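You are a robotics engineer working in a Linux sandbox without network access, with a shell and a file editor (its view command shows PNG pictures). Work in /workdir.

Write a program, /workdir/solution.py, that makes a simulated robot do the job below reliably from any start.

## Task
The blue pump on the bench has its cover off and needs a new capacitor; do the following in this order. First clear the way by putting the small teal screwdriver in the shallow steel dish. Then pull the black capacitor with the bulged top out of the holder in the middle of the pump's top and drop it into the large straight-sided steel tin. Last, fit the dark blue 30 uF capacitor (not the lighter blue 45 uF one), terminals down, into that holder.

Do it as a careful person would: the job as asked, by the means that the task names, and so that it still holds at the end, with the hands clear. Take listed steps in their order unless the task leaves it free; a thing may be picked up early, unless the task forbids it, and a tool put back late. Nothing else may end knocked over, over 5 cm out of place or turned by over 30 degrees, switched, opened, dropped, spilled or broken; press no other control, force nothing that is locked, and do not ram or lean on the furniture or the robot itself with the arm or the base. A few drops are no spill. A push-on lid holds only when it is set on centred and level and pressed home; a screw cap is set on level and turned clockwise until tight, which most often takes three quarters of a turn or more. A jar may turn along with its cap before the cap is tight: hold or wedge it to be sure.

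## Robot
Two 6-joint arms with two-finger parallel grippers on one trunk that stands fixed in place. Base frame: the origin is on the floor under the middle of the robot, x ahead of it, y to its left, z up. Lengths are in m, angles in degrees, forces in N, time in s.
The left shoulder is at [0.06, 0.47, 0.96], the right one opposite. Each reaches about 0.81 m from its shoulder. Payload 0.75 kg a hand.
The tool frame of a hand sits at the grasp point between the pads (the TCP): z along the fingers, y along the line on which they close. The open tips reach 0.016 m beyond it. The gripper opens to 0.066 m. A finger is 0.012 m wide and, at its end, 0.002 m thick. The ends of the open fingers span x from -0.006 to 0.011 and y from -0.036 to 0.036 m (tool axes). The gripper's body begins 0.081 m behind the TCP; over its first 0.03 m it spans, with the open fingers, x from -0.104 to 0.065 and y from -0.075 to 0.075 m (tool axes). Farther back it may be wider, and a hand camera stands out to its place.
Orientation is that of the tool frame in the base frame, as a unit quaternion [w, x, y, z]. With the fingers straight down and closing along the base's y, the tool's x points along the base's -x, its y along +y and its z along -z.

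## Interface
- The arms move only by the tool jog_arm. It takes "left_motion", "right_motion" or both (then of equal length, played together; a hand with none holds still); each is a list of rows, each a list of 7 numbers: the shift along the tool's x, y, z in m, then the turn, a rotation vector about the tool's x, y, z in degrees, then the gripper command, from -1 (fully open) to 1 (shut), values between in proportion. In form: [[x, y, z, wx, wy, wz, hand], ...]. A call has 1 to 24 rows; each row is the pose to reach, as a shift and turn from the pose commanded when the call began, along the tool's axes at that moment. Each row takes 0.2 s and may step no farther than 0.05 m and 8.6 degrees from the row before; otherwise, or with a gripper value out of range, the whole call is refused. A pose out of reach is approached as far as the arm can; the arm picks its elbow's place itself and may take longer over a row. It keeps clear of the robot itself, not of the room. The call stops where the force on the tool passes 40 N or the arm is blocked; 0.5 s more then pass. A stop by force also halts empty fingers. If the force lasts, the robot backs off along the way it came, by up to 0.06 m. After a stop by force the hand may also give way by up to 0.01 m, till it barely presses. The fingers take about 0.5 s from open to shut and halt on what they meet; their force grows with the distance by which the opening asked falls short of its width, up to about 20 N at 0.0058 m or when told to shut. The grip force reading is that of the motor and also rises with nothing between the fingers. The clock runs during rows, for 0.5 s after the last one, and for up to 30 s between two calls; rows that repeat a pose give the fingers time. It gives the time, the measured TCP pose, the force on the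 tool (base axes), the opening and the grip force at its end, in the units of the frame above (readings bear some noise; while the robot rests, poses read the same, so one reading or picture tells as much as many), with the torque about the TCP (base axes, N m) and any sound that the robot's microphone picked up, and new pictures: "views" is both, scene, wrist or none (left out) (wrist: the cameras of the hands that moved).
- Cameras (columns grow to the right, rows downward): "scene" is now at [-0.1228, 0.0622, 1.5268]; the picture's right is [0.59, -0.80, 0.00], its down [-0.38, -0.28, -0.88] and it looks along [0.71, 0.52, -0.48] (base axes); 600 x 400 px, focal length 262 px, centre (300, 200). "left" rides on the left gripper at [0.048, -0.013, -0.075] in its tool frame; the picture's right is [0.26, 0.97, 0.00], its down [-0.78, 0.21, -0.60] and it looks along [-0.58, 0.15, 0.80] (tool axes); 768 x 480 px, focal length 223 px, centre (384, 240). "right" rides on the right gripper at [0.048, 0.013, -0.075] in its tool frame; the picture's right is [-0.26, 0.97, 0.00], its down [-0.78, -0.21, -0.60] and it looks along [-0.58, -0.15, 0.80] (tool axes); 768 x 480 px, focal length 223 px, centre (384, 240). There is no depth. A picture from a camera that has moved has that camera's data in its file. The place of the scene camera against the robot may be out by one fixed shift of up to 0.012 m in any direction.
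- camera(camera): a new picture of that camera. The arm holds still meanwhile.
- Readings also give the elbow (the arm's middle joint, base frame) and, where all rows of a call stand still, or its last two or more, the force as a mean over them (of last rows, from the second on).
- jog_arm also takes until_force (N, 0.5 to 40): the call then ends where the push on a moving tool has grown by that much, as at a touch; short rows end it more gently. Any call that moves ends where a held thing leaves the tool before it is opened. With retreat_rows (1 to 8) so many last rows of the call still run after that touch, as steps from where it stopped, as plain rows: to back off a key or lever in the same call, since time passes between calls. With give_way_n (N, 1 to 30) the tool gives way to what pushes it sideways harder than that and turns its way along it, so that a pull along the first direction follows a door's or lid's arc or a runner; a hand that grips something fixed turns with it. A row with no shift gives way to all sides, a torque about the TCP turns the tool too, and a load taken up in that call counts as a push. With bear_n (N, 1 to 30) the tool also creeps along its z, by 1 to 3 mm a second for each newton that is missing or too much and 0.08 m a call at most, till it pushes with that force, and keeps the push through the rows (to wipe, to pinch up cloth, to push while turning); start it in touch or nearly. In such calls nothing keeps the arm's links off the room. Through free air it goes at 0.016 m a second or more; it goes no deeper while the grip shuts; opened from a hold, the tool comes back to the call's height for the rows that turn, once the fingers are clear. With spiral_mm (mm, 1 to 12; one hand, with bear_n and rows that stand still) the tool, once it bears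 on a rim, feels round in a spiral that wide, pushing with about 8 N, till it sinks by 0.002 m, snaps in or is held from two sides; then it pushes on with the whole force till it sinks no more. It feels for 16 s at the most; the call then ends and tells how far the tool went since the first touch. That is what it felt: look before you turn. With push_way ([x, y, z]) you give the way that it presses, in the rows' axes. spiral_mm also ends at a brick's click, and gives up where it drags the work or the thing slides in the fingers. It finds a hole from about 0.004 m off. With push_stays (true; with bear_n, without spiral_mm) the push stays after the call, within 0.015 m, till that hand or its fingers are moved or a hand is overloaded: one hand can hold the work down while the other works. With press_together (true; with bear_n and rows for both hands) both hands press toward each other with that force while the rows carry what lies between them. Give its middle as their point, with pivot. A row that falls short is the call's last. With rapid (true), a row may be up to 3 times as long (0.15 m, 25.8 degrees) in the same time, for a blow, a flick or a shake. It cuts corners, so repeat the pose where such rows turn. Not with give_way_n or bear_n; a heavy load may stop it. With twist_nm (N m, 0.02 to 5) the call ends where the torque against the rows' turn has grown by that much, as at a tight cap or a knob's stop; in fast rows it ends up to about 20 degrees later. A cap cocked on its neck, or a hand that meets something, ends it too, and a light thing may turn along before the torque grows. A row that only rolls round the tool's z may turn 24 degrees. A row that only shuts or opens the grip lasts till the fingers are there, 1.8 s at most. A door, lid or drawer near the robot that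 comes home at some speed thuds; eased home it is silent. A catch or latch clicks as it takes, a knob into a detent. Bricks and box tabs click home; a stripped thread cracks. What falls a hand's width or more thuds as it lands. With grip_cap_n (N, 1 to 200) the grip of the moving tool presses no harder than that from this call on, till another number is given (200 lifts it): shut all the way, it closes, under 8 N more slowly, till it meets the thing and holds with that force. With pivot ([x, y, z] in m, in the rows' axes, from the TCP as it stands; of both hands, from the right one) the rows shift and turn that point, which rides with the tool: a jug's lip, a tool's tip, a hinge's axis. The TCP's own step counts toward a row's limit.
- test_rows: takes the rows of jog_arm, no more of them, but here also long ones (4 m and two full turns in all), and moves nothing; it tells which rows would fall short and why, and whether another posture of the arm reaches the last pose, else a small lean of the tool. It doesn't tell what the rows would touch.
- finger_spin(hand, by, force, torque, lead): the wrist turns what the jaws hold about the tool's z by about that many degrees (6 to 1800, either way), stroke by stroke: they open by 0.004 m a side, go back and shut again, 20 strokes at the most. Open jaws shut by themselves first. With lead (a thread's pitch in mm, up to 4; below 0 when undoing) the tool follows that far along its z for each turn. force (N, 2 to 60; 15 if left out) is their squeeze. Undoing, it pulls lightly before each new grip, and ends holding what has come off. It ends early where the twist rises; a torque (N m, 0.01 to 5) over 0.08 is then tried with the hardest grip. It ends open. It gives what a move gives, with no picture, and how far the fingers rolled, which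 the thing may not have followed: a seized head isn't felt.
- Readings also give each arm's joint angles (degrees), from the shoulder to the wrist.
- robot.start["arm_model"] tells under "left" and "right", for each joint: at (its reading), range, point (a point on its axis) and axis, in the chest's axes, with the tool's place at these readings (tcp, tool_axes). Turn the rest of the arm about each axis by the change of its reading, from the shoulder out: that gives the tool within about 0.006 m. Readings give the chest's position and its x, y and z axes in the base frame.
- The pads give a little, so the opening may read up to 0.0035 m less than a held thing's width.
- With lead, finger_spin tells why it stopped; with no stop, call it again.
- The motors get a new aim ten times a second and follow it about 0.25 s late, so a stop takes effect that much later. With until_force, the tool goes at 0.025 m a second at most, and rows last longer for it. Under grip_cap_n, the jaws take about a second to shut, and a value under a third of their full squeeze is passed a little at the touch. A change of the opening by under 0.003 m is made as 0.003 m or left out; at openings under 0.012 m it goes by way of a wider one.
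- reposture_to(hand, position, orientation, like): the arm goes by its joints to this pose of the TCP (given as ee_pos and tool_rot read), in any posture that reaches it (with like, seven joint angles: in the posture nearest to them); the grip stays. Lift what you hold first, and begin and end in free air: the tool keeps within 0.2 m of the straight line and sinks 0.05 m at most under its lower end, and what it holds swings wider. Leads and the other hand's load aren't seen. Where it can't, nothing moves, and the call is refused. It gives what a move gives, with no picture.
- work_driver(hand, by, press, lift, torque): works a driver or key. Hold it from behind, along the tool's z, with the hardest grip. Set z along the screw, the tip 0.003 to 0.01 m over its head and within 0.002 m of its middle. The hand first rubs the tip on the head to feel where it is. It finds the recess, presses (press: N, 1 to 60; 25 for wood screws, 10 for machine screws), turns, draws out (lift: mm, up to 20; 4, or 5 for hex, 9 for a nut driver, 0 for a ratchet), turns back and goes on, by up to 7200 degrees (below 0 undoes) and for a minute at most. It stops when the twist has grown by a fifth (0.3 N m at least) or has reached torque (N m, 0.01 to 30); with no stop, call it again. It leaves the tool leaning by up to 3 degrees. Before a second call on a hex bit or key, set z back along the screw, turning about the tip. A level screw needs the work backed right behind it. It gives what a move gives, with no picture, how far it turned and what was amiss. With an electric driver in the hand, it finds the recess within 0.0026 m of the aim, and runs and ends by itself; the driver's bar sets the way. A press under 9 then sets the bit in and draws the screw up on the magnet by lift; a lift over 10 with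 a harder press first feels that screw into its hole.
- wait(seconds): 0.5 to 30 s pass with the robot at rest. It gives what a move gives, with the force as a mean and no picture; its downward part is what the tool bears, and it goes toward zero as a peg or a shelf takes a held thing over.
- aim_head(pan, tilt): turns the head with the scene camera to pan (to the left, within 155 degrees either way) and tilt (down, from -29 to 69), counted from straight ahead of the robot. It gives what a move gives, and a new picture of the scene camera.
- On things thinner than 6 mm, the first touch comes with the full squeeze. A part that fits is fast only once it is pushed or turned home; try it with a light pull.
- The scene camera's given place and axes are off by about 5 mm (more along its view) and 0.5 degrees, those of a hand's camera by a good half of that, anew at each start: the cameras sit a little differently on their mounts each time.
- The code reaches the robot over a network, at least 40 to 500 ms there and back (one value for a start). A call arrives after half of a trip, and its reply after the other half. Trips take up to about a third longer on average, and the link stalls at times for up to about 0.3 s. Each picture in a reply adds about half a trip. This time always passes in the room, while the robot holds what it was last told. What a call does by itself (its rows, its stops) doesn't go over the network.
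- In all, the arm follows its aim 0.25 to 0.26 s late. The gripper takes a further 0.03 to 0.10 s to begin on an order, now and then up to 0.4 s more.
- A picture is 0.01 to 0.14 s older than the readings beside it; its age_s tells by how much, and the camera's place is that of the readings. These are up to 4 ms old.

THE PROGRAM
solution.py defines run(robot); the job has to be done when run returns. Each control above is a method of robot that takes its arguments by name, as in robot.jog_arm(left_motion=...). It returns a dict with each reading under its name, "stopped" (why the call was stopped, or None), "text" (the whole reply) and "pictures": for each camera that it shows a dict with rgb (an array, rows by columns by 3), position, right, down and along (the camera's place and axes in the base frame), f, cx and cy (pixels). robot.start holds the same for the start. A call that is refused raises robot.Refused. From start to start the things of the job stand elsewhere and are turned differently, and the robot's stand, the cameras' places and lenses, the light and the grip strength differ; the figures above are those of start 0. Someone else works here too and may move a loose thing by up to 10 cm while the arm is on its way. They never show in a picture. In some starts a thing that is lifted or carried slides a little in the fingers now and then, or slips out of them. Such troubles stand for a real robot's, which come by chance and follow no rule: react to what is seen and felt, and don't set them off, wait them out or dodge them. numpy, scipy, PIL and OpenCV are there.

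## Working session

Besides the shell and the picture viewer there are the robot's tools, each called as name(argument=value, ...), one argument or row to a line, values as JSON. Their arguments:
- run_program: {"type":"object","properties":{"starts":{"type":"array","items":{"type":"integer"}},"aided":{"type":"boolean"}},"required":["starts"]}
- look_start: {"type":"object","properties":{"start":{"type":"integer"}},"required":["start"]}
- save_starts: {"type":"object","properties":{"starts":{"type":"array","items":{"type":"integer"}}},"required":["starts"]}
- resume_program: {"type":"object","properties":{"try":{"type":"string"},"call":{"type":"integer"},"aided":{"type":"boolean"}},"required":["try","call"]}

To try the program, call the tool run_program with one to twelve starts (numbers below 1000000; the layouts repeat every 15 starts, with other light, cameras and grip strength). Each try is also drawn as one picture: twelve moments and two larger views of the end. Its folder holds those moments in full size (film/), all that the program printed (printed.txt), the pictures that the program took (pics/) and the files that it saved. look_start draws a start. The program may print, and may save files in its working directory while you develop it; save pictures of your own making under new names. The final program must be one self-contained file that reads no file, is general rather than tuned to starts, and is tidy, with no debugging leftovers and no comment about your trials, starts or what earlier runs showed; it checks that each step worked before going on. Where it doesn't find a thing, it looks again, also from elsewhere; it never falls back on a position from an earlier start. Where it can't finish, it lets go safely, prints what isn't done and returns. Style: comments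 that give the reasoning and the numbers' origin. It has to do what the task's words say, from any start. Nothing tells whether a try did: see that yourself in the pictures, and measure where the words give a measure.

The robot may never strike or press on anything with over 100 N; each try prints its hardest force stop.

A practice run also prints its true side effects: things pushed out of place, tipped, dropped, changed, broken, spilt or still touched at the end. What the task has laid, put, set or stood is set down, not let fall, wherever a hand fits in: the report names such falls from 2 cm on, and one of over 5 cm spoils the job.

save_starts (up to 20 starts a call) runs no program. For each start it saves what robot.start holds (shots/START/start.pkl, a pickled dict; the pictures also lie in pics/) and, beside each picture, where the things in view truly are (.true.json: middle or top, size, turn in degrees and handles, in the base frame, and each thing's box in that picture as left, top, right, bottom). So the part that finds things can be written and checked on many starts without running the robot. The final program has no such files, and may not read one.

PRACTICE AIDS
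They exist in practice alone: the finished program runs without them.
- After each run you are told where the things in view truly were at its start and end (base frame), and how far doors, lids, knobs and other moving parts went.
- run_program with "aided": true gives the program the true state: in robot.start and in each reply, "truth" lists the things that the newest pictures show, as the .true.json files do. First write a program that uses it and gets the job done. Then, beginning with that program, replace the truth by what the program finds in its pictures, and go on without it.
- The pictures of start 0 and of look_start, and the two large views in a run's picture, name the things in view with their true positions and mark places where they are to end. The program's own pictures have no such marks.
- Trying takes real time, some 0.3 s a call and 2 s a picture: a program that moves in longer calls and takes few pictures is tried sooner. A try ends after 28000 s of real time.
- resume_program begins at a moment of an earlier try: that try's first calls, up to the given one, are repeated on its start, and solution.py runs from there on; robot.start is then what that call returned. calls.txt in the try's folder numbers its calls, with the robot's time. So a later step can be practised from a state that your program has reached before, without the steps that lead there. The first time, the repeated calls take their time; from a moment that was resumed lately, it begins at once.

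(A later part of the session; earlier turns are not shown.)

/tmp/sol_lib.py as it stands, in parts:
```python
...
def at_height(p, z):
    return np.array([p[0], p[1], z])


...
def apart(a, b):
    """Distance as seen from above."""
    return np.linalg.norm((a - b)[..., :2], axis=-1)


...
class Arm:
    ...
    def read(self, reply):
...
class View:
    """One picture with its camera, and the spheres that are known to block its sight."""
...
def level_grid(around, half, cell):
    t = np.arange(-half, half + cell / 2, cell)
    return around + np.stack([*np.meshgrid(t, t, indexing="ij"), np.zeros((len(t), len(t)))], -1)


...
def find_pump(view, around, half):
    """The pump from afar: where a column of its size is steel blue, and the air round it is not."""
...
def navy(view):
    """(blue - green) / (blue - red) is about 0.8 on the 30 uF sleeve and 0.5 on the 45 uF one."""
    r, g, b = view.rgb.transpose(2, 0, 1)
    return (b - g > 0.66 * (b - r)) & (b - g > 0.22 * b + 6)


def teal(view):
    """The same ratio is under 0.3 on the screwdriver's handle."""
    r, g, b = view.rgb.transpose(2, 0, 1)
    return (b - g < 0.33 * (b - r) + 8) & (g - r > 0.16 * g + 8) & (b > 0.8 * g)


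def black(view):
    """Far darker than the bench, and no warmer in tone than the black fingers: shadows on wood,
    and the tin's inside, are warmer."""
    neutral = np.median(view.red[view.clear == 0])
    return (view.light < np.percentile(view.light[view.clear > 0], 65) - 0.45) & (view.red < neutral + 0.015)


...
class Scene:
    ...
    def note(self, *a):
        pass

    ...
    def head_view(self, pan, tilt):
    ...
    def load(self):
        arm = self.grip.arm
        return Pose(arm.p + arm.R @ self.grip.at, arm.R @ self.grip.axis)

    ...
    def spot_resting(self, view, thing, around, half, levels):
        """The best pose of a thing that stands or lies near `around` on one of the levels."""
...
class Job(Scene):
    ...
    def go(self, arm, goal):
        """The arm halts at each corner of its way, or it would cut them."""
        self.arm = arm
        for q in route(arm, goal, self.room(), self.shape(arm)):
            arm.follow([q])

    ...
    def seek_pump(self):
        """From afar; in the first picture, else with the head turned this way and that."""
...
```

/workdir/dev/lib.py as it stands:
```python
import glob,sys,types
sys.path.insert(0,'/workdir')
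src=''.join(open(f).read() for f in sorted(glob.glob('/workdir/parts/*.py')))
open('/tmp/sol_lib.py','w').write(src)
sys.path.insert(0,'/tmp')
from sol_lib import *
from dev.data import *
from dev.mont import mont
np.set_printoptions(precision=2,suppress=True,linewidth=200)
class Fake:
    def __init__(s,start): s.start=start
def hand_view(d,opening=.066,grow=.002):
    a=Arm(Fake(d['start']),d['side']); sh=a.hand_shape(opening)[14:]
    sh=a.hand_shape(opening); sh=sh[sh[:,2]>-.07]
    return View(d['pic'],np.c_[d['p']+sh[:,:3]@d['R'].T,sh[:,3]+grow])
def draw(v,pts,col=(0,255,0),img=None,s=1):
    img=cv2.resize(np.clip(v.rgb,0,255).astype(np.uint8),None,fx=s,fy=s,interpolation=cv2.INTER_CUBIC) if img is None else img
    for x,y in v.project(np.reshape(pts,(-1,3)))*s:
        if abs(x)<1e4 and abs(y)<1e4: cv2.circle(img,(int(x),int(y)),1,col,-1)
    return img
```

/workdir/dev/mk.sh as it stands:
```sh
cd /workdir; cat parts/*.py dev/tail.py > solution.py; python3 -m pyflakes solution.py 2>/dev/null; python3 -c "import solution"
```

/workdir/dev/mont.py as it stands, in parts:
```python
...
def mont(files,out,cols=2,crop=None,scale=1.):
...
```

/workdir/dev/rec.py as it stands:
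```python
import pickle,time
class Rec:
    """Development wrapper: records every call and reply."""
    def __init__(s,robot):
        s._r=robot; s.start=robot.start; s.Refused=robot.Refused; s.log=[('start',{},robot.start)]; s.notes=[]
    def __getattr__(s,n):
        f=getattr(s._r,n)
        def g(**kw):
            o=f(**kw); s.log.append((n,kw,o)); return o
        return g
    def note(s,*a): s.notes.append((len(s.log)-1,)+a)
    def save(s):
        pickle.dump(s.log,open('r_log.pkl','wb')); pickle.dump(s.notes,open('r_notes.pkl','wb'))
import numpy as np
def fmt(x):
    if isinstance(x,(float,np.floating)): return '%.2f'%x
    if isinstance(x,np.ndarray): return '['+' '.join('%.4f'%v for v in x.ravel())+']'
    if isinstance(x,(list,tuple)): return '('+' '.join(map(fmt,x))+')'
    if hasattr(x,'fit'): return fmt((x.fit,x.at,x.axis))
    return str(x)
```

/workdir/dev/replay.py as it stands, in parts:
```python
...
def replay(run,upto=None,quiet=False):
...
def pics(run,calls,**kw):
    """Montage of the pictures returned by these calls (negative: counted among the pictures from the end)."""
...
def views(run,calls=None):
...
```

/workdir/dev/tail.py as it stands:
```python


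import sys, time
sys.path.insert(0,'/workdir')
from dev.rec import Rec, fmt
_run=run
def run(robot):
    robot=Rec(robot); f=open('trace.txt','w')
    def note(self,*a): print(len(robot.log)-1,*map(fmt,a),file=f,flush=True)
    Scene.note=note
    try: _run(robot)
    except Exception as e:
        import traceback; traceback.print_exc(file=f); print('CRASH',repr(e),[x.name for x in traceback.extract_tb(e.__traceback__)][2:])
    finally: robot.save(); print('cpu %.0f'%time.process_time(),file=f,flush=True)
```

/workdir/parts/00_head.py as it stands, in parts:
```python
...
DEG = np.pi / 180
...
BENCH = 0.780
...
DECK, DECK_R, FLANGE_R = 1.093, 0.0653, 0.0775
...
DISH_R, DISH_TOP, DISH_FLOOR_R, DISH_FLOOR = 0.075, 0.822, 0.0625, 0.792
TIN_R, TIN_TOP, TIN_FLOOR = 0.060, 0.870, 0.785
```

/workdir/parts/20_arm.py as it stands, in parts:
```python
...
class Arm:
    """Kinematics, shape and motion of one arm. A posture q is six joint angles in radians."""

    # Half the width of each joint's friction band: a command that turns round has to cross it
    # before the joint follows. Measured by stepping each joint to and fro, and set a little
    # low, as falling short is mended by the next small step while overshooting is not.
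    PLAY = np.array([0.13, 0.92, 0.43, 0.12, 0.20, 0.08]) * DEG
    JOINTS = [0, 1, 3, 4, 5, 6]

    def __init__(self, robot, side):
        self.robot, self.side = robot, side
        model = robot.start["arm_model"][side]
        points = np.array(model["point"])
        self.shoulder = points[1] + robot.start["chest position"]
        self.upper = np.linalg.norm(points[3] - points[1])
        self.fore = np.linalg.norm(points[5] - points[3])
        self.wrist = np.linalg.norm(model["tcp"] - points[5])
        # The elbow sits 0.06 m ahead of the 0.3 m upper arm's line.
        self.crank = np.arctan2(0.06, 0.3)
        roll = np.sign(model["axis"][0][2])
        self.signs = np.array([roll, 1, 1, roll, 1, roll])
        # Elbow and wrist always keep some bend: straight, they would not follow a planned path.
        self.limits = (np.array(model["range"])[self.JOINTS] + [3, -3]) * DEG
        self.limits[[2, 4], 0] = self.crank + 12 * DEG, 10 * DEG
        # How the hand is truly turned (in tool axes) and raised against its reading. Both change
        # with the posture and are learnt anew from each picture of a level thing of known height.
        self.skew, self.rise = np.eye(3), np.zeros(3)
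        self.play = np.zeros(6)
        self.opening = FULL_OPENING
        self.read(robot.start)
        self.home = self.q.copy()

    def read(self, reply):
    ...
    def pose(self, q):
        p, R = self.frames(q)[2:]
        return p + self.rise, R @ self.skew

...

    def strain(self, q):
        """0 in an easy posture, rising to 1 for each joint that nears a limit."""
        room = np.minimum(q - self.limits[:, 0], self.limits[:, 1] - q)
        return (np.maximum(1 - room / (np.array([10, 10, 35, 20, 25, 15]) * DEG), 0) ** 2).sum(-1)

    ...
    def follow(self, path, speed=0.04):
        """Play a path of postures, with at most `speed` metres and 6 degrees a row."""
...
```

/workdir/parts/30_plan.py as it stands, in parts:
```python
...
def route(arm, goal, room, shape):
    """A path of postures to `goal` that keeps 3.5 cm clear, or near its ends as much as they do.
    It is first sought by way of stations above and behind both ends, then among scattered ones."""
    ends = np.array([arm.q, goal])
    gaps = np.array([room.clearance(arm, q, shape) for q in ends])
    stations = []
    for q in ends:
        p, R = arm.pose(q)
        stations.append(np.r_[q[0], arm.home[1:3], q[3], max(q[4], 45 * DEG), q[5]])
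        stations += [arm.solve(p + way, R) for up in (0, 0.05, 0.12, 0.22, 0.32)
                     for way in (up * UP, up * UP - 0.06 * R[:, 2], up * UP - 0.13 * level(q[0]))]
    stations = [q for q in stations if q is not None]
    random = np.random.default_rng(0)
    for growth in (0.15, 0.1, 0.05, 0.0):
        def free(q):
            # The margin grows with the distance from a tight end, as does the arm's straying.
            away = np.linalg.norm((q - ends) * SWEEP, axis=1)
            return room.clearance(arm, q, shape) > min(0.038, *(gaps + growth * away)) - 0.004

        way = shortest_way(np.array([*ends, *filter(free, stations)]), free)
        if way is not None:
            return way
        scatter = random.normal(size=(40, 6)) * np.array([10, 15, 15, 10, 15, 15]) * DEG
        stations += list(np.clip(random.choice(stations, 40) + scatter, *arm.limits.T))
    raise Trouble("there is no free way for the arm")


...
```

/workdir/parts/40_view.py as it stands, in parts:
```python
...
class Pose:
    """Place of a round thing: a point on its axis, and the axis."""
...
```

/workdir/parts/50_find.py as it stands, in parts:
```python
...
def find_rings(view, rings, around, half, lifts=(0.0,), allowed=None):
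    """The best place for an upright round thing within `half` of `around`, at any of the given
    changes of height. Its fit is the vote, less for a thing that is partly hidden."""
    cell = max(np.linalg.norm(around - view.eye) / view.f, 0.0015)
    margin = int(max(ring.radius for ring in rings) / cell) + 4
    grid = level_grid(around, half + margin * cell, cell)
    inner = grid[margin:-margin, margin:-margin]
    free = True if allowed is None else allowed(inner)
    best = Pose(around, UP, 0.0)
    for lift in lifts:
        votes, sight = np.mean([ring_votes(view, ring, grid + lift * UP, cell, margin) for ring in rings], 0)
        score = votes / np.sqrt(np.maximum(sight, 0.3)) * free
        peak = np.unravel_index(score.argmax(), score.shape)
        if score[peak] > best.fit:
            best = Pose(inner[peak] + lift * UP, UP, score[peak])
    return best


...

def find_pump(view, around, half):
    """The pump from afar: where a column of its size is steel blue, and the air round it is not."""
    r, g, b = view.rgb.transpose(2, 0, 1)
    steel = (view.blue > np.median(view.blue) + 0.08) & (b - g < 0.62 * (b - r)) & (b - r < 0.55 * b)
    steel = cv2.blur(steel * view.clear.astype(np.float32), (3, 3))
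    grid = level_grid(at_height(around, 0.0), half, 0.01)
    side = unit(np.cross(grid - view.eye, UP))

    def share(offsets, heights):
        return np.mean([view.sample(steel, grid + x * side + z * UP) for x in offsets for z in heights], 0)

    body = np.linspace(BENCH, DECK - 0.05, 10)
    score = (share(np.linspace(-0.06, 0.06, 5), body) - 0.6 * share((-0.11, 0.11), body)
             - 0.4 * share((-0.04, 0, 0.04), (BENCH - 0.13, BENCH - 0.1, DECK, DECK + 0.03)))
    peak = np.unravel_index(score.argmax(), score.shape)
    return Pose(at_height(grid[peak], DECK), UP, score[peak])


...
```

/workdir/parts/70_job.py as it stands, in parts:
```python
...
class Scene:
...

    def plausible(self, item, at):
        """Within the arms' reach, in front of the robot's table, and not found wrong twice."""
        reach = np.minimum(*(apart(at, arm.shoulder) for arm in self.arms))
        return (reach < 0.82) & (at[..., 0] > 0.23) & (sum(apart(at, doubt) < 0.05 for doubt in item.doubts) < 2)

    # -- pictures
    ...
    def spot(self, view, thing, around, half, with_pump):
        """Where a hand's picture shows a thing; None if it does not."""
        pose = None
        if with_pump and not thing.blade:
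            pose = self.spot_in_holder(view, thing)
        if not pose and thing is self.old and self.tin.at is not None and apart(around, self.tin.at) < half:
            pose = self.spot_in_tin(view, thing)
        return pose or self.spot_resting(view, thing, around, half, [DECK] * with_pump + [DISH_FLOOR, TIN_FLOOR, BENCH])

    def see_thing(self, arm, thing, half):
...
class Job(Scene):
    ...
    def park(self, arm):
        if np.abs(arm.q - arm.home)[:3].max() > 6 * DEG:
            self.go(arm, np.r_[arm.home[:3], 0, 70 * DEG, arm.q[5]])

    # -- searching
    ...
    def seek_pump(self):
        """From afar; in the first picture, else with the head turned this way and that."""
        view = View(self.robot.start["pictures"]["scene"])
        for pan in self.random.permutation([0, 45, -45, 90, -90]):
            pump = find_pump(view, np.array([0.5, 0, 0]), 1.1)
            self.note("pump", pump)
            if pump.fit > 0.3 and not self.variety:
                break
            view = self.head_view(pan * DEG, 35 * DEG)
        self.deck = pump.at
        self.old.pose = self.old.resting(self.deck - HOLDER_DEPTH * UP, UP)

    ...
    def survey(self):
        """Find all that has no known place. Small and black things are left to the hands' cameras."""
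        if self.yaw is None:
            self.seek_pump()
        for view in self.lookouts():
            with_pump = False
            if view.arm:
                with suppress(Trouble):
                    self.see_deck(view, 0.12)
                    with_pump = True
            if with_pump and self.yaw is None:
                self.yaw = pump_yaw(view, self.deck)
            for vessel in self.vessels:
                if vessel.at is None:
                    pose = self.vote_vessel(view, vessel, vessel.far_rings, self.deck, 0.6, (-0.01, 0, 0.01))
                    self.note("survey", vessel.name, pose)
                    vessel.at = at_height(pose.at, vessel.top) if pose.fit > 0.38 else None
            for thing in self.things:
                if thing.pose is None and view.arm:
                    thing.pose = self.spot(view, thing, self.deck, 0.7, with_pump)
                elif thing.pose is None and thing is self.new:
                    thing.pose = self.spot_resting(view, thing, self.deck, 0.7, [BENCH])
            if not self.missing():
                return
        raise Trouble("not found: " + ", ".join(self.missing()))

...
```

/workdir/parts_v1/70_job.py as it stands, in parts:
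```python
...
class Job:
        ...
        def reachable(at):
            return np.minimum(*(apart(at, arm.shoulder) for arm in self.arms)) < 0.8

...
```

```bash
            self.held = self.grip = None
        with suppress(Trouble):
            if not self.held and not arm.opening:
                arm.grip(thing.opening)
            if arm.p[2] < DECK + 0.09:
                arm.slide(arm.p + (0.05 * UP if self.held else stand_off(arm.R, NEAR)))

    def deliver(self, thing):
        """One step of the job. It only counts as done once the thing is seen in its place."""
        self.variety = 0.0
        for _ in range(12):
            try:
                if self.missing():
                    self.survey()
                if not self.held and self.is_home(thing):
                    return True
                if not self.held:
                    self.fetch(thing)
                self.carry(thing)
            except Trouble as trouble:
                print(f"Trying again, as {trouble}.")
                self.note("trouble", trouble)
                self.recover(thing)
                self.variety = min(self.variety + 0.15, 0.6)
        return False

    def finish(self):
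        """Set down what is still held, and take both hands away from the work."""
        if self.held:
            with suppress(Trouble):
                self.carry(self.held, aside=True)
        for arm in self.arms:
            with suppress(Trouble):
                self.park(arm)


def run(robot):
    job = Job(robot)
    steps = [(job.driver, "put the screwdriver in the dish"), (job.old, "drop the bulged capacitor into the tin"),
             (job.new, "fit the 30 uF capacitor")]
    while steps and job.deliver(steps[0][0]):
        steps.pop(0)
    job.finish()
    print("Not done: " + "; ".join(text for _, text in steps) + "." if steps else "All three steps are done.")
E
python3 - <<'E'
def sub(f,a,b):
    s=open(f).read(); assert s.count(a)==1,(f,a,s.count(a)); open(f,'w').write(s.replace(a,b))
f='/workdir/parts/40_view.py'
sub(f,'''        if arm:
''','''        self.arm = arm
        if arm:
''')
f='/workdir/parts/50_find.py'
sub(f,'''    spokes = level(np.arange(360) * DEG) @ tilt_to(deck.axis).T
    points = deck.at + 0.004 * deck.axis + spokes * np.linspace(0.031, 0.043, 5)[:, None, None]
''','''    points = deck + 0.004 * UP + level(np.arange(360) * DEG) * np.linspace(0.031, 0.043, 5)[:, None, None]
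''')
sub(f,'''    def spheres(self, at, axis):
''','''    @property
    def opening(self):
        """Some 10 mm to spare on each side."""
        return 2 * self.radius + (0.018 if self.blade else 0.021)

    def spheres(self, at, axis):
''')
sub(f,'''

# ---------------------------------------------------------------- finding the loose things
''','''

def bare(view, spot):
    """Whether the bench round a spot has the warm tone of the wood near by, as far as it shows."""
    points = level_grid(spot, 0.15, 0.005).reshape(-1, 3)
    points = points[view.shows(points)]
    tone = view.sample(view.red, points)
    odd = np.abs(tone - np.percentile(tone, 65))[apart(points, spot) < 0.045] > 0.06
    return odd.sum() <= 0.2 * len(odd)


# ---------------------------------------------------------------- finding the loose things
''')
f='/workdir/parts/60_moves.py'
sub(f,'''# A hand stops''','''TILTS = (-20, -10, 0, 10, 20)
# A hand stops''')
sub('/workdir/dev/tail.py','Job.note=note','Scene.note=note')
f='/workdir/dev/replay.py'
sub(f,'Job.note=lambda','Scene.note=lambda')
s=open('/workdir/dev/sim.py').read()
i=s.index("if __name__")
s=s[:i]+'''def play(job,r):
    out=[]; t0=time.process_time()
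    def see_thing(arm,thing,half):
        z=job.level_under(thing.pose.at); ax=thing.pose.axis
        if z==DECK and not thing.blade: thing.pose=thing.resting(job.deck-HOLDER_DEPTH*UP,UP)
        else: thing.pose=thing.resting(at_height(thing.pose.at,z),UP if ax[2]>.7 else unit(ax*[1,1,0]+1e-9))
    job.see_thing=see_thing
    for n in ('see_site','hand_view'): setattr(job,n,lambda *a:None)
    job.insert=lambda thing,yaw: job.arm.slide(job.arm.p-.059*UP)
    plan=job.plan; plans=[]
    def pl(thing,*a):
        o=plan(thing,*a)
        if not job.held: plans.append(o)
        return o
    job.plan=pl
    fetch=job.fetch
    def fe(thing):
        fetch(thing); take,put=plans[-1]
        d=lambda R:'%d/%d'%(bearing(R[:,2])/DEG,np.arcsin(-R[2,2])/DEG*(1 if R[2,0]>0 else -1))
        out.append('%s %s %s>%s %.1f+%.1f%s'%(thing.name[:3],take.grip.arm.side[0],d(take.R),d(put.R),take.cost,put.cost,' d%d'%(put.drop*1e3) if put.site.final else ' via %s'%put.site.spot[:2]))
    job.fetch=fe
    def rec(thing): raise KeyError
    job.recover=rec
    try:
        job.head_view=lambda *a:None; g=job.lookouts(); next(g); next(g)
        for t in job.things: job.cur=t; job.deliver(t)
        for a in job.arms: job.park(a)
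    except (Trouble,KeyError) as e: out.append('!!! '+str(e))
    return ' | '.join(out)+' rows %d cpu %.0f'%(r.rows,time.process_time()-t0)
if __name__=='__main__':
  for k in map(int,sys.argv[1:]) if sys.argv[1:] else range(15):
    print(k,play(*setup(k)),flush=True)
'''
open('/workdir/dev/sim.py','w').write(s)
E
sh dev/mk.sh; (python3 -m dev.sim 0 1 2 3 4 5 6 > /tmp/a.txt &  python3 -m dev.sim 7 8 9 10 11 12 13 14 > /tmp/b.txt; wait); cat /tmp/a.txt /tmp/b.txt
```

```text
7 scr l 49/58>96/58 0.5+0.3 d0 | bul l 96/35>-78/35 0.3+0.7 d30 | 30  l 84/31>18/31 0.4+0.1 d0 rows 293 cpu 5
8 scr l 60/53>90/53 1.2+0.3 d0 | bul l 66/35>-90/35 0.2+0.7 d30 | 30  l 84/31>72/31 0.3+0.1 d0 rows 296 cpu 5
9 scr l 4/53>36/53 0.5+0.3 d0 | bul l 29/35>-90/35 0.3+0.7 d30 | 30  l -12/40>-36/40 0.5+0.2 d0 rows 237 cpu 3
10 scr l 49/53>96/53 0.6+0.3 d0 | bul l 59/40>-59/40 0.3+0.7 d30 | 30  l 42/40>59/40 0.5+0.2 d0 rows 306 cpu 3
11 scr l 49/58>102/58 0.5+0.3 d0 | bul l 96/35>-90/35 0.3+0.7 d30 | 30  l 90/31>18/31 0.3+0.1 d0 rows 290 cpu 5
12 scr l 4/42>-29/52 0.9+0.3 d0 | bul l -17/35>-54/21 0.2+3.3 d50 | 30  l -12/40>-48/40 0.5+0.2 d0 rows 251 cpu 11
13 scr l 55/53>102/53 0.8+0.3 d0 | bul l 102/35>-72/35 0.3+0.7 d30 | 30  l 0/44>66/44 0.8+0.3 d0 rows 267 cpu 4
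14 scr r 14/33>-47/44 1.8+0.5 d0 | bul r 54/20>102/35 1.2+0.9 d30 | 30  r -48/44>66/44 0.6+0.5 via [0.43 0.13] | 30  l 42/24>-29/24 0.3+0.2 d0 rows 545 cpu 13Traceback (most recent call last):
  File "<frozen runpy>", line 203, in _run_module_as_main
  File "<frozen runpy>", line 88, in _run_code
  File "/workdir/dev/sim.py", line 52, in <module>
    print(k,play(*setup(k)),flush=True)
                  ~~~~~^^^
  File "/workdir/dev/sim.py", line 11, in setup
    r=Sim(k); job=Job(r); T=truth(k); rng=np.random.default_rng(seed)
                  ^^^
NameError: name 'Job' is not defined
```

```bash
cd /workdir && python3 - <<'E'
s=open('dev/lib.py').read()
s=s.replace("open('/tmp/sol_lib.py','w').write(src)","import os\nopen('/tmp/sl%d'%os.getpid(),'w').write(src); os.replace('/tmp/sl%d'%os.getpid(),'/tmp/sol_lib.py')")
open('dev/lib.py','w').write(s)
E
python3 -m dev.sim 0 1 2 3 4 5 6; python3 - <<'E'
from dev.lib import *
import json
for d in sorted(glob.glob('shots/*'),key=lambda d:int(d[6:])):
    st=pickle.load(open(d+'/start.pkl','rb')); T={t['name']:t for t in json.load(open(d+'/pics/000_scene.true.json'))['things']}
    p=find_pump(View(st['pictures']['scene']),np.array([.5,0,0]),1.1)
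    print(d[6:],'%.2f'%p.fit,'%.0f'%(1e3*apart(p.at,np.array(T['bulged capacitor']['centre']))) if 'bulged capacitor' in T else '-',end=' | ')
E
```

```text
0 scr l 60/53>108/53 1.2+0.3 d0 | bul l 108/35>-84/35 0.3+0.7 d30 | 30  l 102/31>72/31 0.3+0.1 d0 rows 278 cpu 5
1 scr r 14/33>-42/44 2.0+0.5 d0 | bul r 59/20>-66/35 1.2+0.9 d30 | 30  r 84/20>59/20 1.8+1.0 d0 rows 416 cpu 5
2 scr l 4/42>6/52 0.9+0.3 d0 | bul l -24/31>-78/31 0.3+1.0 d30 | 30  r 72/31>29/31 0.4+0.2 via [0.37 0.12] | 30  l 36/27>-54/27 0.3+0.1 d0 rows 493 cpu 7
3 scr r 14/33>138/44 2.0+0.5 d0 | bul r 59/20>114/35 1.2+0.9 d30 | 30  r 84/20>59/20 1.8+1.0 d0 rows 425 cpu 4
4 scr l 4/49>36/49 0.6+0.3 d0 | bul l 0/35>-66/35 0.2+0.9 d30 | 30  l 29/31>-36/31 0.8+0.1 d0 rows 241 cpu 2
5 scr l 60/53>108/53 1.2+0.3 d0 | bul l 72/40>90/40 0.2+0.7 d30 | 30  l 0/40>42/40 0.9+0.2 d0 rows 270 cpu 4
6 scr l 4/46>-18/56 0.8+0.3 d0 | bul l -12/40>-72/40 0.2+0.8 d30 | 30  l 12/31>-42/31 1.7+0.1 d0 rows 292 cpu 2
0 0.44 61 | 1 0.76 36 | 2 0.81 40 | 3 0.79 32 | 4 0.82 51 | 5 0.39 65 | 6 0.78 40 | 7 0.75 41 | 8 0.74 28 | 9 0.81 41 | 10 0.88 21 | 11 0.67 13 | 12 0.75 28 | 13 0.81 - | 14 0.79 20 | 100 0.95 42 | 101 0.76 21 | 102 0.79 20 | 103 0.83 - | 104 0.73 50 | 105 0.36 71 | 106 0.79 14 | 107 0.79 22 | 108 0.77 32 | 109 0.78 20 | 110 0.35 522 | 111 0.81 28 | 112 0.79 14 | 113 0.81 56 | 114 0.81 22 | 115 0.88 42 | 116 0.74 41 | 117 0.78 22 | 118 0.73 29 | 119 0.79 50 | 
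```

```bash
cd /workdir && python3 -m dev.mont shots/110/pics/000_scene.png shots/105/pics/000_scene.png shots/110/pics/000_left.png shots/105/pics/000_left.png -c 2; python3 - <<'E'
from dev.lib import *
import json
for k in (110,105,0,5,8,113,7,10,13,1,4,14):
    st=pickle.load(open(f'shots/{k}/start.pkl','rb')); p=find_pump(View(st['pictures']['scene']),np.array([.5,0,0]),1.1)
    print(k,p.at,st['left_ee_pos'],st['right_ee_pos'],st['head pan, tilt'],st['pictures']['scene']['position'])
E
```

```text
110 [-0.19  0.72  1.09] [0.1435, 0.7201, 1.1551] [0.3006, -0.47, 1.1587] [47.2, 38.0] [-0.14  0.07  1.51]
105 [0.31 0.77 1.09] [0.1435, 0.7195, 1.1556] [0.3005, -0.4702, 1.1583] [42.2, 39.6] [-0.14  0.07  1.51]
0 [0.32 0.78 1.09] [0.1435, 0.7198, 1.1556] [0.3006, -0.4702, 1.1584] [36.5, 28.4] [-0.12  0.06  1.53]
5 [0.34 0.78 1.09] [0.1437, 0.7202, 1.155] [0.3004, -0.4701, 1.1585] [35.7, 43.2] [-0.13  0.05  1.5 ]
8 [0.3  0.82 1.09] [0.3003, 0.4701, 1.1581] [0.3007, -0.4697, 1.1585] [49.7, 43.5] [-0.15  0.07  1.5 ]
113 [0.28 0.8  1.09] [0.3003, 0.47, 1.1582] [0.3008, -0.4696, 1.1584] [34.8, 32.2] [-0.12  0.06  1.52]
7 [0.35 0.76 1.09] [0.3, 0.4699, 1.1582] [0.3003, -0.47, 1.1584] [47.6, 28.7] [-0.14  0.08  1.53]
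10 [0.47 0.86 1.09] [0.1435, 0.72, 1.155] [0.3004, -0.4699, 1.1584] [32.5, 16.6] [-0.12  0.06  1.55]
13 [0.38 0.83 1.09] [0.2999, 0.4697, 1.1584] [0.3005, -0.4699, 1.158] [54.7, 39.7] [-0.15  0.08  1.51]
1 [0.49 0.09 1.09] [0.3003, 0.4697, 1.1579] [0.3006, -0.4702, 1.1577] [0.7, 44.2] [-0.11  0.    1.5 ]
4 [0.52 0.26 1.09] [0.3005, 0.47, 1.1579] [0.3005, -0.4702, 1.1586] [-1.6, 45.1] [-0.11 -0.    1.5 ]
14 [0.55 0.02 1.09] [0.3003, 0.4703, 1.1583] [0.3004, -0.4702, 1.1579] [-15.3, 42.2] [-0.12 -0.03  1.5 ]
```

View /workdir/pics/m.png

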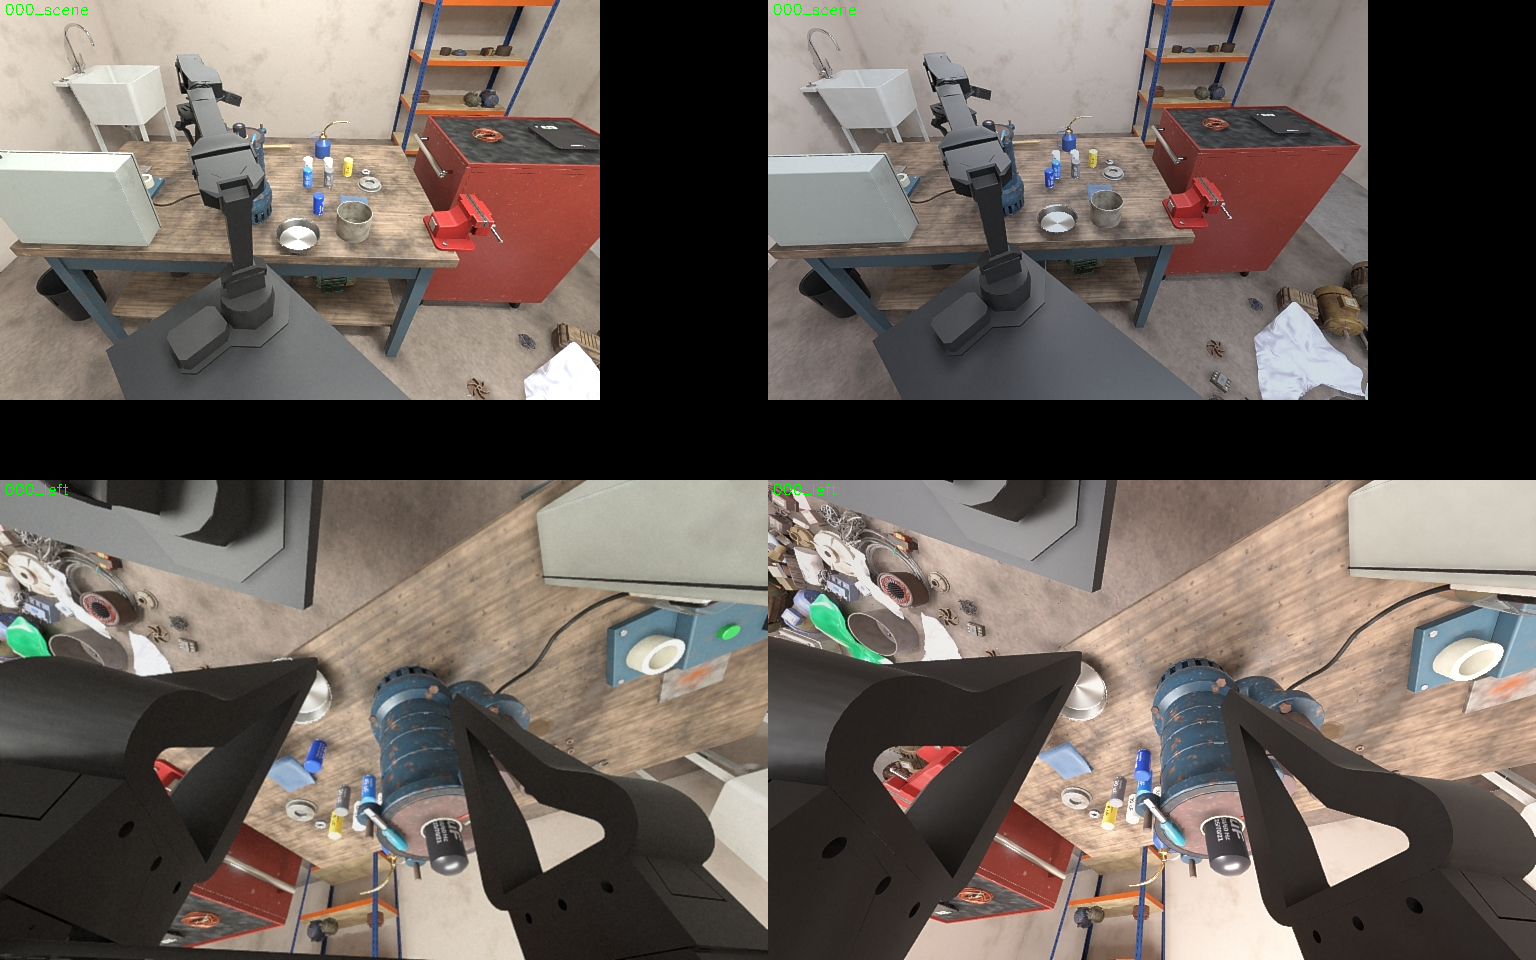

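```bash
cd /workdir && cat > dev/ed.py <<'E'
def sub(f,a,b):
    import glob
    f=glob.glob('/workdir/parts/%s*.py'%f)[0] if len(f)==2 else f
    s=open(f).read(); assert s.count(a)==1,(f,a,s.count(a)); open(f,'w').write(s.replace(a,b))
E
python3 - <<'E'
from dev.ed import sub
sub('20','''        self.read(robot.start)
        self.home = self.q.copy()
''','''        self.read(robot.start)
''')
sub('20','''    JOINTS = [0, 1, 3, 4, 5, 6]
''','''    JOINTS = [0, 1, 3, 4, 5, 6]
    # All joints but the last roll at rest: straight ahead, with the hand well above the pump's top.
    REST = np.array([0, -20, 90, 0, 70]) * DEG
''')
sub('20','''    def strain(self, q):''','''    def at_rest(self):
        return np.abs(self.q - self.rest())[:3].max() < 6 * DEG

    def rest(self):
        return np.r_[self.REST, self.q[5]]

    def strain(self, q):''')
sub('30','arm.home[1:3]','arm.REST[1:3]')
sub('70','''        if np.abs(arm.q - arm.home)[:3].max() > 6 * DEG:
            self.go(arm, np.r_[arm.home[:3], 0, 70 * DEG, arm.q[5]])
''','''        if not arm.at_rest():
            self.go(arm, arm.rest())
''')
sub('70','''        """From afar; in the first picture, else with the head turned this way and that."""
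        view = View(self.robot.start["pictures"]["scene"])
        for pan in self.random.permutation([0, 45, -45, 90, -90]):
            pump = find_pump(view, np.array([0.5, 0, 0]), 1.1)
            self.note("pump", pump)
            if pump.fit > 0.3 and not self.variety:
                break
            view = self.head_view(pan * DEG, 35 * DEG)
        self.deck = pump.at
''','''        """From afar, with the head turned this way and that until it shows well. An arm may hide
        it; they start above all things, and the way to their rest only leads higher."""
        for arm in self.arms:
            if not arm.at_rest():
                arm.follow([arm.rest()])
        found = []
        for pan in (self.robot.start["head pan, tilt"][0], 0, 50, -50, 100, -100):
            found.append(find_pump(self.head_view(pan * DEG, 35 * DEG), self.reachable))
            self.note("pump", found[-1])
            if found[-1].fit > 0.55:
                break
        self.deck = max(found, key=lambda pose: pose.fit).at
''')
sub('70','''    def plausible(self, item, at):
        """Within the arms' reach, in front of the robot's table, and not found wrong twice."""
        reach = np.minimum(*(apart(at, arm.shoulder) for arm in self.arms))
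        return (reach < 0.82) & (at[..., 0] > 0.23) & (sum(apart(at, doubt) < 0.05 for doubt in item.doubts) < 2)
''','''    def reachable(self, at):
        """Within an arm's reach, and in front of the robot's own table."""
        return (np.minimum(*(apart(at, arm.shoulder) for arm in self.arms)) < 0.82) & (at[..., 0] > 0.23)

    def plausible(self, item, at):
        """A place is ruled out once two close looks have found nothing there."""
        return self.reachable(at) & (sum(apart(at, doubt) < 0.05 for doubt in item.doubts) < 2)
''')
sub('50','def find_pump(view, around, half):','def find_pump(view, allowed):')
sub('50','steel * view.clear.astype(np.float32)','steel.astype(np.float32)')
sub('50','level_grid(at_height(around, 0.0), half, 0.01)','level_grid(np.zeros(3), 1.3, 0.01)')
sub('50','''    peak = np.unravel_index(score.argmax(), score.shape)
    return Pose(at_height''','''    peak = np.unravel_index((score * allowed(grid)).argmax(), score.shape)
    return Pose(at_height''')
sub('70','''        if self.yaw is None:
            self.seek_pump()''','''        if self.deck is None:
            self.seek_pump()''')
E
sh dev/mk.sh
```

```text
(no output)
```

run_program(
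  starts=[9,7,2],
)

```text
start 9: the program ran to its end; ended at 19 s after 7 calls; force stops 0; side effects: none; picture: runs/014_start9/film.png
truly, at the start (base frame, m): small screwdriver middle [0.475, 0.221, 1.1], turned 180.0 degrees; nut dish middle [0.369, 0.075, 0.801], turned -165.0 degrees; bulged capacitor middle [0.52, 0.27, 1.094], turned 130.0 degrees; scrap tin middle [0.399, -0.112, 0.825], turned 71.0 degrees; new dark blue thirty microfarad capacitor middle [0.568, 0.01, 0.822], turned -115.0 degrees; vice jaw middle [0.42, -0.505, 0.85], slid to 0.0 (shut 0.0, open 0.08); vice screw bar middle [0.42, -0.58, 0.826], turned to -0.0 degrees (shut 0.0, open 200.0); blue submersible pump middle [0.522, 0.309, 0.947], turned 90.0 degrees; blue pump cord middle [0.569, 0.45, 0.897]
truly, at the end (base frame, m): small screwdriver middle [0.475, 0.221, 1.1], turned 180.0 degrees; nut dish middle [0.369, 0.075, 0.801], turned -165.0 degrees; bulged capacitor middle [0.52, 0.27, 1.094], turned 130.0 degrees; scrap tin middle [0.399, -0.112, 0.825], turned 71.0 degrees; new dark blue thirty microfarad capacitor middle [0.568, 0.01, 0.822], turned -115.0 degrees; blue submersible pump middle [0.522, 0.309, 0.947], turned 90.0 degrees; vice jaw middle [0.42, -0.505, 0.85], slid to 0.0 (shut 0.0, open 0.08); vice screw bar middle [0.42, -0.58, 0.826], turned to -0.0 degrees (shut 0.0, open 200.0); blue pump cord middle [0.569, 0.45, 0.897]; blue pump impeller middle [0.52, 0.27, 0.807], turned to 0.0 degrees (shut 0.0, open 360.0)
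truly, parts that move: vice jaw slides from 0 (shut) to 80 (open) mm: 0 at the start, 0 to 0 on the way, 0 at the end; vice screw bar turns from 0 (shut) to 200 (open) degrees: -0 at the start, -0 to -0 on the way, -0 at the end; blue pump impeller turns from 0 (shut) to 360 (open) degrees: 0 at the start, 0 to 0 on the way, 0 at the end
CRASH TypeError("can't multiply sequence by non-int of type 'numpy.bool'") ['deliver', 'fetch', 'see_thing', 'spot']

start 7: the program ran to its end; ended at 18 s after 7 calls; force stops 0; side effects: none; picture: runs/014_start7/film.png
truly, at the start (base frame, m): small screwdriver middle [0.392, 0.705, 1.1], turned -135.0 degrees; nut dish middle [0.428, 0.541, 0.801], turned 135.0 degrees; bulged capacitor middle [0.389, 0.771, 1.094], turned 175.0 degrees; scrap tin middle [0.604, 0.417, 0.825], turned -47.0 degrees; new dark blue thirty microfarad capacitor middle [0.576, 0.675, 0.822], turned -158.0 degrees; blue submersible pump middle [0.363, 0.8, 0.947], turned 135.0 degrees
truly, at the end (base frame, m): small screwdriver middle [0.392, 0.705, 1.1], turned -135.0 degrees; nut dish middle [0.428, 0.541, 0.801], turned 135.0 degrees; bulged capacitor middle [0.389, 0.771, 1.094], turned 175.0 degrees; scrap tin middle [0.604, 0.417, 0.825], turned -47.0 degrees; new dark blue thirty microfarad capacitor middle [0.576, 0.675, 0.822], turned -158.0 degrees; blue submersible pump middle [0.363, 0.8, 0.947], turned 135.0 degrees; blue pump cord middle [0.296, 0.932, 0.897]
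CRASH TypeError("can't multiply sequence by non-int of type 'numpy.bool'") ['deliver', 'fetch', 'see_thing', 'spot']

start 2: the program ran to its end; ended at 20 s after 7 calls; force stops 0; side effects: none; picture: runs/014_start2/film.png
truly, at the start (base frame, m): small screwdriver middle [0.475, 0.121, 1.1], turned 180.0 degrees; nut dish middle [0.385, -0.02, 0.801], turned 90.0 degrees; bulged capacitor middle [0.52, 0.17, 1.094], turned 130.0 degrees; scrap tin middle [0.388, -0.198, 0.825], turned 20.0 degrees; new dark blue thirty microfarad capacitor middle [0.566, -0.114, 0.822], turned 161.0 degrees; vice jaw middle [0.42, -0.605, 0.85], slid to 0.0 (shut 0.0, open 0.08); blue pump cord middle [0.569, 0.35, 0.897]; vice screw bar middle [0.42, -0.68, 0.826], turned to -0.0 degrees (shut 0.0, open 200.0); blue submersible pump middle [0.522, 0.209, 0.947], turned 90.0 degrees
truly, at the end (base frame, m): small screwdriver middle [0.475, 0.121, 1.1], turned 180.0 degrees; nut dish middle [0.385, -0.02, 0.801], turned 90.0 degrees; bulged capacitor middle [0.52, 0.17, 1.094], turned 130.0 degrees; scrap tin middle [0.388, -0.198, 0.825], turned 20.0 degrees; new dark blue thirty microfarad capacitor middle [0.566, -0.114, 0.822], turned 161.0 degrees; blue pump capacitor holder top [0.52, 0.17, 1.049], turned 90.0 degrees; blue submersible pump middle [0.522, 0.209, 0.947], turned 90.0 degrees; vice jaw middle [0.42, -0.605, 0.85], slid to 0.0 (shut 0.0, open 0.08); vice screw bar middle [0.42, -0.68, 0.826], turned to -0.0 degrees (shut 0.0, open 200.0); blue pump impeller middle [0.52, 0.17, 0.807], turned to 0.0 degrees (shut 0.0, open 360.0); blue pump cord middle [0.569, 0.35, 0.897]
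truly, parts that move: vice jaw slides from 0 (shut) to 80 (open) mm: 0 at the start, 0 to 0 on the way, 0 at the end; vice screw bar turns from 0 (shut) to 200 (open) degrees: -0 at the start, -0 to -0 on the way, -0 at the end; blue pump impeller turns from 0 (shut) to 360 (open) degrees: 0 at the start, 0 to 0 on the way, 0 at the end
CRASH TypeError("can't multiply sequence by non-int of type 'numpy.bool'") ['deliver', 'fetch', 'see_thing', 'spot']
```

```bash
cd /workdir && python3 - <<'E'
from dev.ed import sub
sub('70','''        return pose or self.spot_resting(view, thing, around, half, [DECK] * with_pump + [DISH_FLOOR, TIN_FLOOR, BENCH])
''','''        levels = [DISH_FLOOR, TIN_FLOOR, BENCH] + ([DECK] if with_pump else [])
        return pose or self.spot_resting(view, thing, around, half, levels)
''')
s=open('dev/rec.py').read()
s=s.replace("    if isinstance(x,np.ndarray): return '['+' '.join('%.4f'%v for v in x.ravel())+']'","    if isinstance(x,np.ndarray): return '['+' '.join(('%.1f' if np.abs(x).max()>2 else '%.4f')%v for v in x.ravel())+']'")
open('dev/rec.py','w').write(s)
E
sh dev/mk.sh; python3 -c "
from dev.replay import *
replay('runs/014_start9')"
```

```text
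1 pump (0.78 [0.4800 0.2600 1.0930] [0.0000 0.0000 1.0000])
2 survey dish (0.65 [0.3739 0.0711 0.8220] [0.0000 0.0000 1.0000])
2 survey tin (0.80 [0.4037 -0.1228 0.8700] [0.0000 0.0000 1.0000])
2 30 uF capacitor ((0.92 [0.6050 0.0007 0.8000] [-0.9962 0.0872 0.0000]) (0.88 [0.5788 0.0017 0.8225] [0.0000 0.0000 1.0000]) (0.34 [0.7184 0.0501 0.8000] [1.0000 0.0000 0.0000]))
5 deck 0.53 0.74 [0.5240 0.2697 1.1048] [-0.0293 -0.0263 0.9992]
5 screwdriver ((0.70 [0.4992 0.2170 1.0998] [-0.9962 0.0872 0.0000]) (0.58 [0.6720 0.8788 0.7868] [0.0000 1.0000 0.0000]) (0.30 [0.6578 0.1059 0.7868] [0.9397 0.3420 0.0000]))
5 plan 1.15 0.89 0.26 left 144.00 True [0.3739 0.0711 0.7920] 0.00 36.00
7 deck 0.63 0.84 [0.5219 0.2651 1.0929] [-0.0279 0.0022 0.9996]
7 screwdriver ((0.71 [0.4983 0.2165 1.0998] [1.0000 0.0000 0.0000]) (0.27 [0.5999 0.2085 0.7868] [-0.9848 0.1736 0.0000]))
7 plan 0.90 0.65 0.26 left 148.00 True [0.3739 0.0711 0.7920] 0.00 36.00
ended End('end of log at jog_arm')
```

run_program(
  starts=[9],
)

```text
start 9: the program ran to its end; ended at 73 s after 35 calls; force stops 0; side effects: none; picture: runs/015_start9/film.png
truly, at the start (base frame, m): small screwdriver middle [0.475, 0.221, 1.1], turned 180.0 degrees; nut dish middle [0.369, 0.075, 0.801], turned -165.0 degrees; bulged capacitor middle [0.52, 0.27, 1.094], turned 130.0 degrees; scrap tin middle [0.399, -0.112, 0.825], turned 71.0 degrees; new dark blue thirty microfarad capacitor middle [0.568, 0.01, 0.822], turned -115.0 degrees; vice jaw middle [0.42, -0.505, 0.85], slid to 0.0 (shut 0.0, open 0.08); vice screw bar middle [0.42, -0.58, 0.826], turned to -0.0 degrees (shut 0.0, open 200.0); blue submersible pump middle [0.522, 0.309, 0.947], turned 90.0 degrees; blue pump cord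 middle [0.569, 0.45, 0.897]
truly, at the end (base frame, m): small screwdriver middle [0.37, 0.075, 0.801], turned -144.0 degrees; nut dish middle [0.369, 0.075, 0.801], turned -165.0 degrees; bulged capacitor middle [0.52, 0.27, 1.094], turned 130.0 degrees; scrap tin middle [0.399, -0.112, 0.825], turned 71.0 degrees; new dark blue thirty microfarad capacitor middle [0.568, 0.01, 0.822], turned -115.0 degrees; blue pump plug middle [0.456, 0.65, 0.95], turned 90.0 degrees; vice jaw middle [0.42, -0.505, 0.85], slid to 0.0 (shut 0.0, open 0.08); blue pump cord middle [0.569, 0.45, 0.897]; blue submersible pump middle [0.522, 0.309, 0.947], turned 90.0 degrees; vice screw bar middle [0.42, -0.58, 0.826], turned to -0.0 degrees (shut 0.0, open 200.0)
truly, parts that move: vice jaw slides from 0 (shut) to 80 (open) mm: 0 at the start, 0 to 0 on the way, 0 at the end; vice screw bar turns from 0 (shut) to 200 (open) degrees: -0 at the start, -0 to -0 on the way, -0 at the end; blue pump impeller turns from 0 (shut) to 360 (open) degrees: 0 at the start, 0 to 0 on the way, 0 at the end
Trying again, as the screwdriver is not where it was.
Trying again, as no way is found to move the screwdriver.
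Trying again, as no way is found to move the screwdriver.
Trying again, as no way is found to move the screwdriver.
Trying again, as no way is found to move the screwdriver.
Trying again, as no way is found to move the screwdriver.
Trying again, as no way is found to move the screwdriver.
Trying again, as no way is found to move the screwdriver.
Trying again, as no way is found to move the screwdriver.
Trying again, as no way is found to move the screwdriver.
Trying again, as no way is found to move the screwdriver.
Trying again, as no way is found to move the screwdriver.
Not done: put the screwdriver in the dish; drop the bulged capacitor into the tin; fit the 30 uF capacitor.
```

```bash
cd /workdir && cut -c1-220 runs/015_start9/trace.txt | sed -n '9,32p'; python3 -c "
from dev.replay import *
pics('runs/015_start9',[-4,-3,-2,-1],cols=2,scale=.8)"
```

```text
7 screwdriver ((0.71 [0.4986 0.2159 1.0998] [1.0000 0.0000 0.0000]) (0.26 [0.6223 0.2223 0.7868] [-0.9397 0.3420 0.0000]))
7 plan 1.07 0.81 0.26 left 144.00 True [0.3740 0.0645 0.7920] 0.00 36.00
9 deck 0.56 0.84 [0.5199 0.2640 1.0936] [-0.0029 0.0056 1.0000]
9 screwdriver ((0.75 [0.4984 0.2157 1.0998] [1.0000 0.0000 0.0000]))
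11 deck 0.48 0.82 [0.5211 0.2633 1.0933] [0.0027 0.0012 1.0000]
11 screwdriver ((0.76 [0.4989 0.2147 1.0998] [1.0000 0.0000 0.0000]))
16 slid 0.00
16 plan 0.41 0.00 0.41 left 144.00 True [0.3740 0.0645 0.7920] 0.00 36.00
19 dish 0.42 0.77 [0.3752 0.0630 0.8253]
19 plan 0.30 0.00 0.30 left 144.00 True [0.3752 0.0630 0.7920] 0.00 36.00
21 dish 0.33 0.74 [0.3748 0.0642 0.8201]
27 dish 0.48 0.72 [0.3750 0.0624 0.8233]
27 screwdriver ((0.46 [0.3969 0.0781 0.7988] [0.9063 0.4226 0.0000]))
27 trouble the screwdriver is not where it was
34 deck 0.49 0.78 [0.5164 0.2682 1.0877] [0.0140 -0.0148 0.9998]
34 screwdriver ((0.54 [0.6633 0.8824 0.7868] [0.0872 0.9962 0.0000]) (0.08 [0.6442 0.8881 0.7868] [0.2588 0.9659 0.0000]) (0.08 [0.6430 0.8674 0.7868] [0.2588 0.9659 0.0000]))
34 trouble no way is found to move the screwdriver
34 trouble no way is found to move the screwdriver
34 trouble no way is found to move the screwdriver
34 trouble no way is found to move the screwdriver
34 trouble no way is found to move the screwdriver
34 trouble no way is found to move the screwdriver
34 trouble no way is found to move the screwdriver
34 trouble no way is found to move the screwdriver
```

View /workdir/pics/m.png

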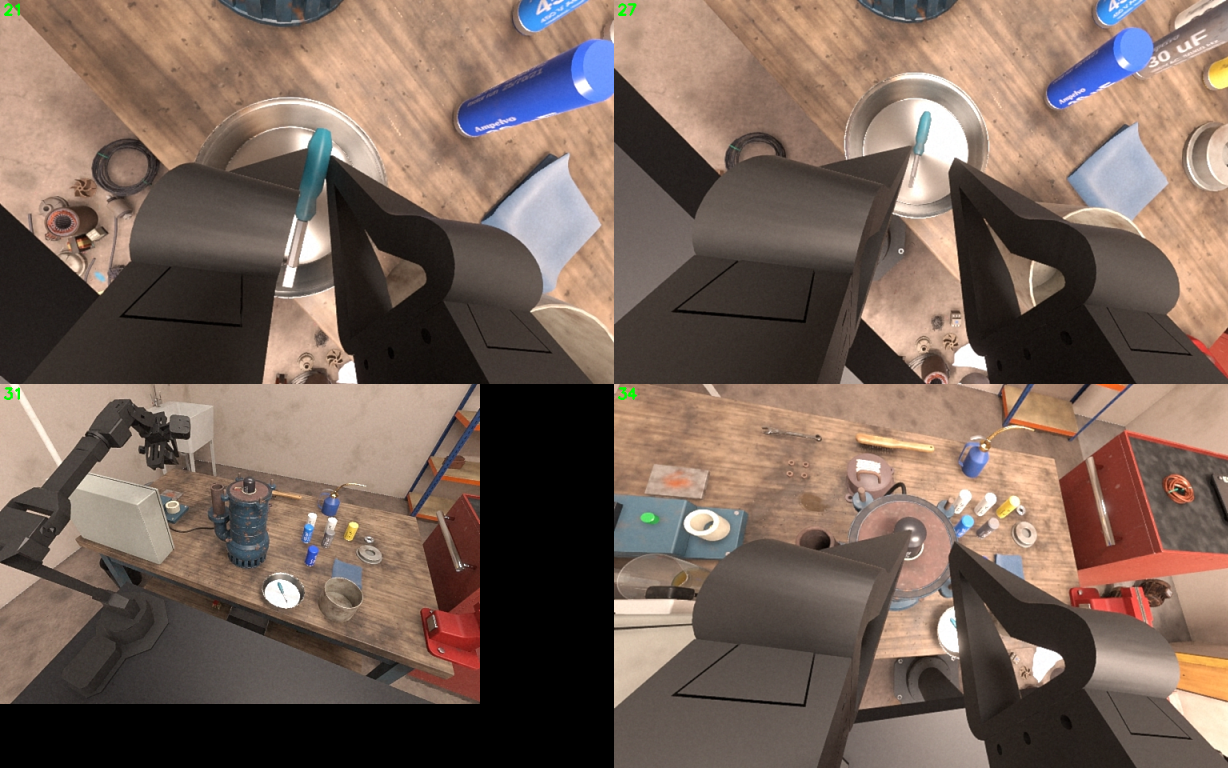

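```bash
cd /workdir && python3 - <<'E'
from dev.replay import *
for d in sorted(glob.glob('shots/*'),key=lambda d:int(d[6:]))[::2]:
    st=pickle.load(open(d+'/start.pkl','rb')); o=[]
    for side in ('left','right'):
        a=np.array(st['pictures'][side]['rgb'],float); m=np.median(np.r_[a[400:470,20:200].reshape(-1,3),a[420:470,560:750].reshape(-1,3)],0); mm=np.r_[a[400:470,20:200].reshape(-1,3),a[420:470,560:750].reshape(-1,3)].mean(0); o.append(np.r_[mm[1].round(),(mm/mm[1])[[0,2]]])
    print(d[6:],*o,end=' | ')
ims=[]
for run,c in (('runs/015_start9',9),('runs/015_start9',27),('runs/012_start5',42),('runs/012_start5',66),('runs/012_start9',50),('runs/012_start7',34)):
    for v in views(run,[c]):
        a=np.clip(v.rgb,0,255).astype(np.uint8); b=a.copy(); b[v.clear==0]//=2; b[teal(v)]=(0,255,0); b[black(v)&(v.clear>0)]=(255,0,255); b[navy(v)]=(255,255,0); ims.append(b[:400,130:640])
mont(ims,'pics/m.png',cols=3)
E
```

```text
0 [47.    1.04  0.95] [47.    1.18  0.93] | 2 [43.    1.08  0.97] [49.    1.12  0.95] | 4 [50.    1.18  0.85] [65.    1.1   0.89] | 6 [43.    1.07  0.95] [64.    1.05  0.99] | 8 [58.    1.12  0.92] [45.    1.17  0.91] | 10 [57.    1.17  0.86] [44.    1.19  0.91] | 12 [37.    1.15  0.93] [51.    1.12  0.96] | 14 [40.    1.15  0.92] [56.    1.13  0.93] | 101 [45.    1.1   0.96] [38.    1.15  0.96] | 103 [38.    1.17  0.88] [42.    1.3   0.85] | 105 [53.    1.15  0.92] [57.    1.17  0.93] | 107 [46.    1.07  0.95] [58.    1.1   0.92] | 109 [50.    0.99  1.04] [60.    1.08  1.01] | 111 [50.    1.16  0.88] [61.    1.1   0.92] | 113 [54.    1.18  0.86] [53.    1.3   0.85] | 115 [44.    1.2   0.88] [51.    1.14  0.92] | 117 [37.    1.14  0.92] [52.    1.09  1.  ] | 119 [47.    1.12  0.91] [55.    1.17  0.91] | 
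```

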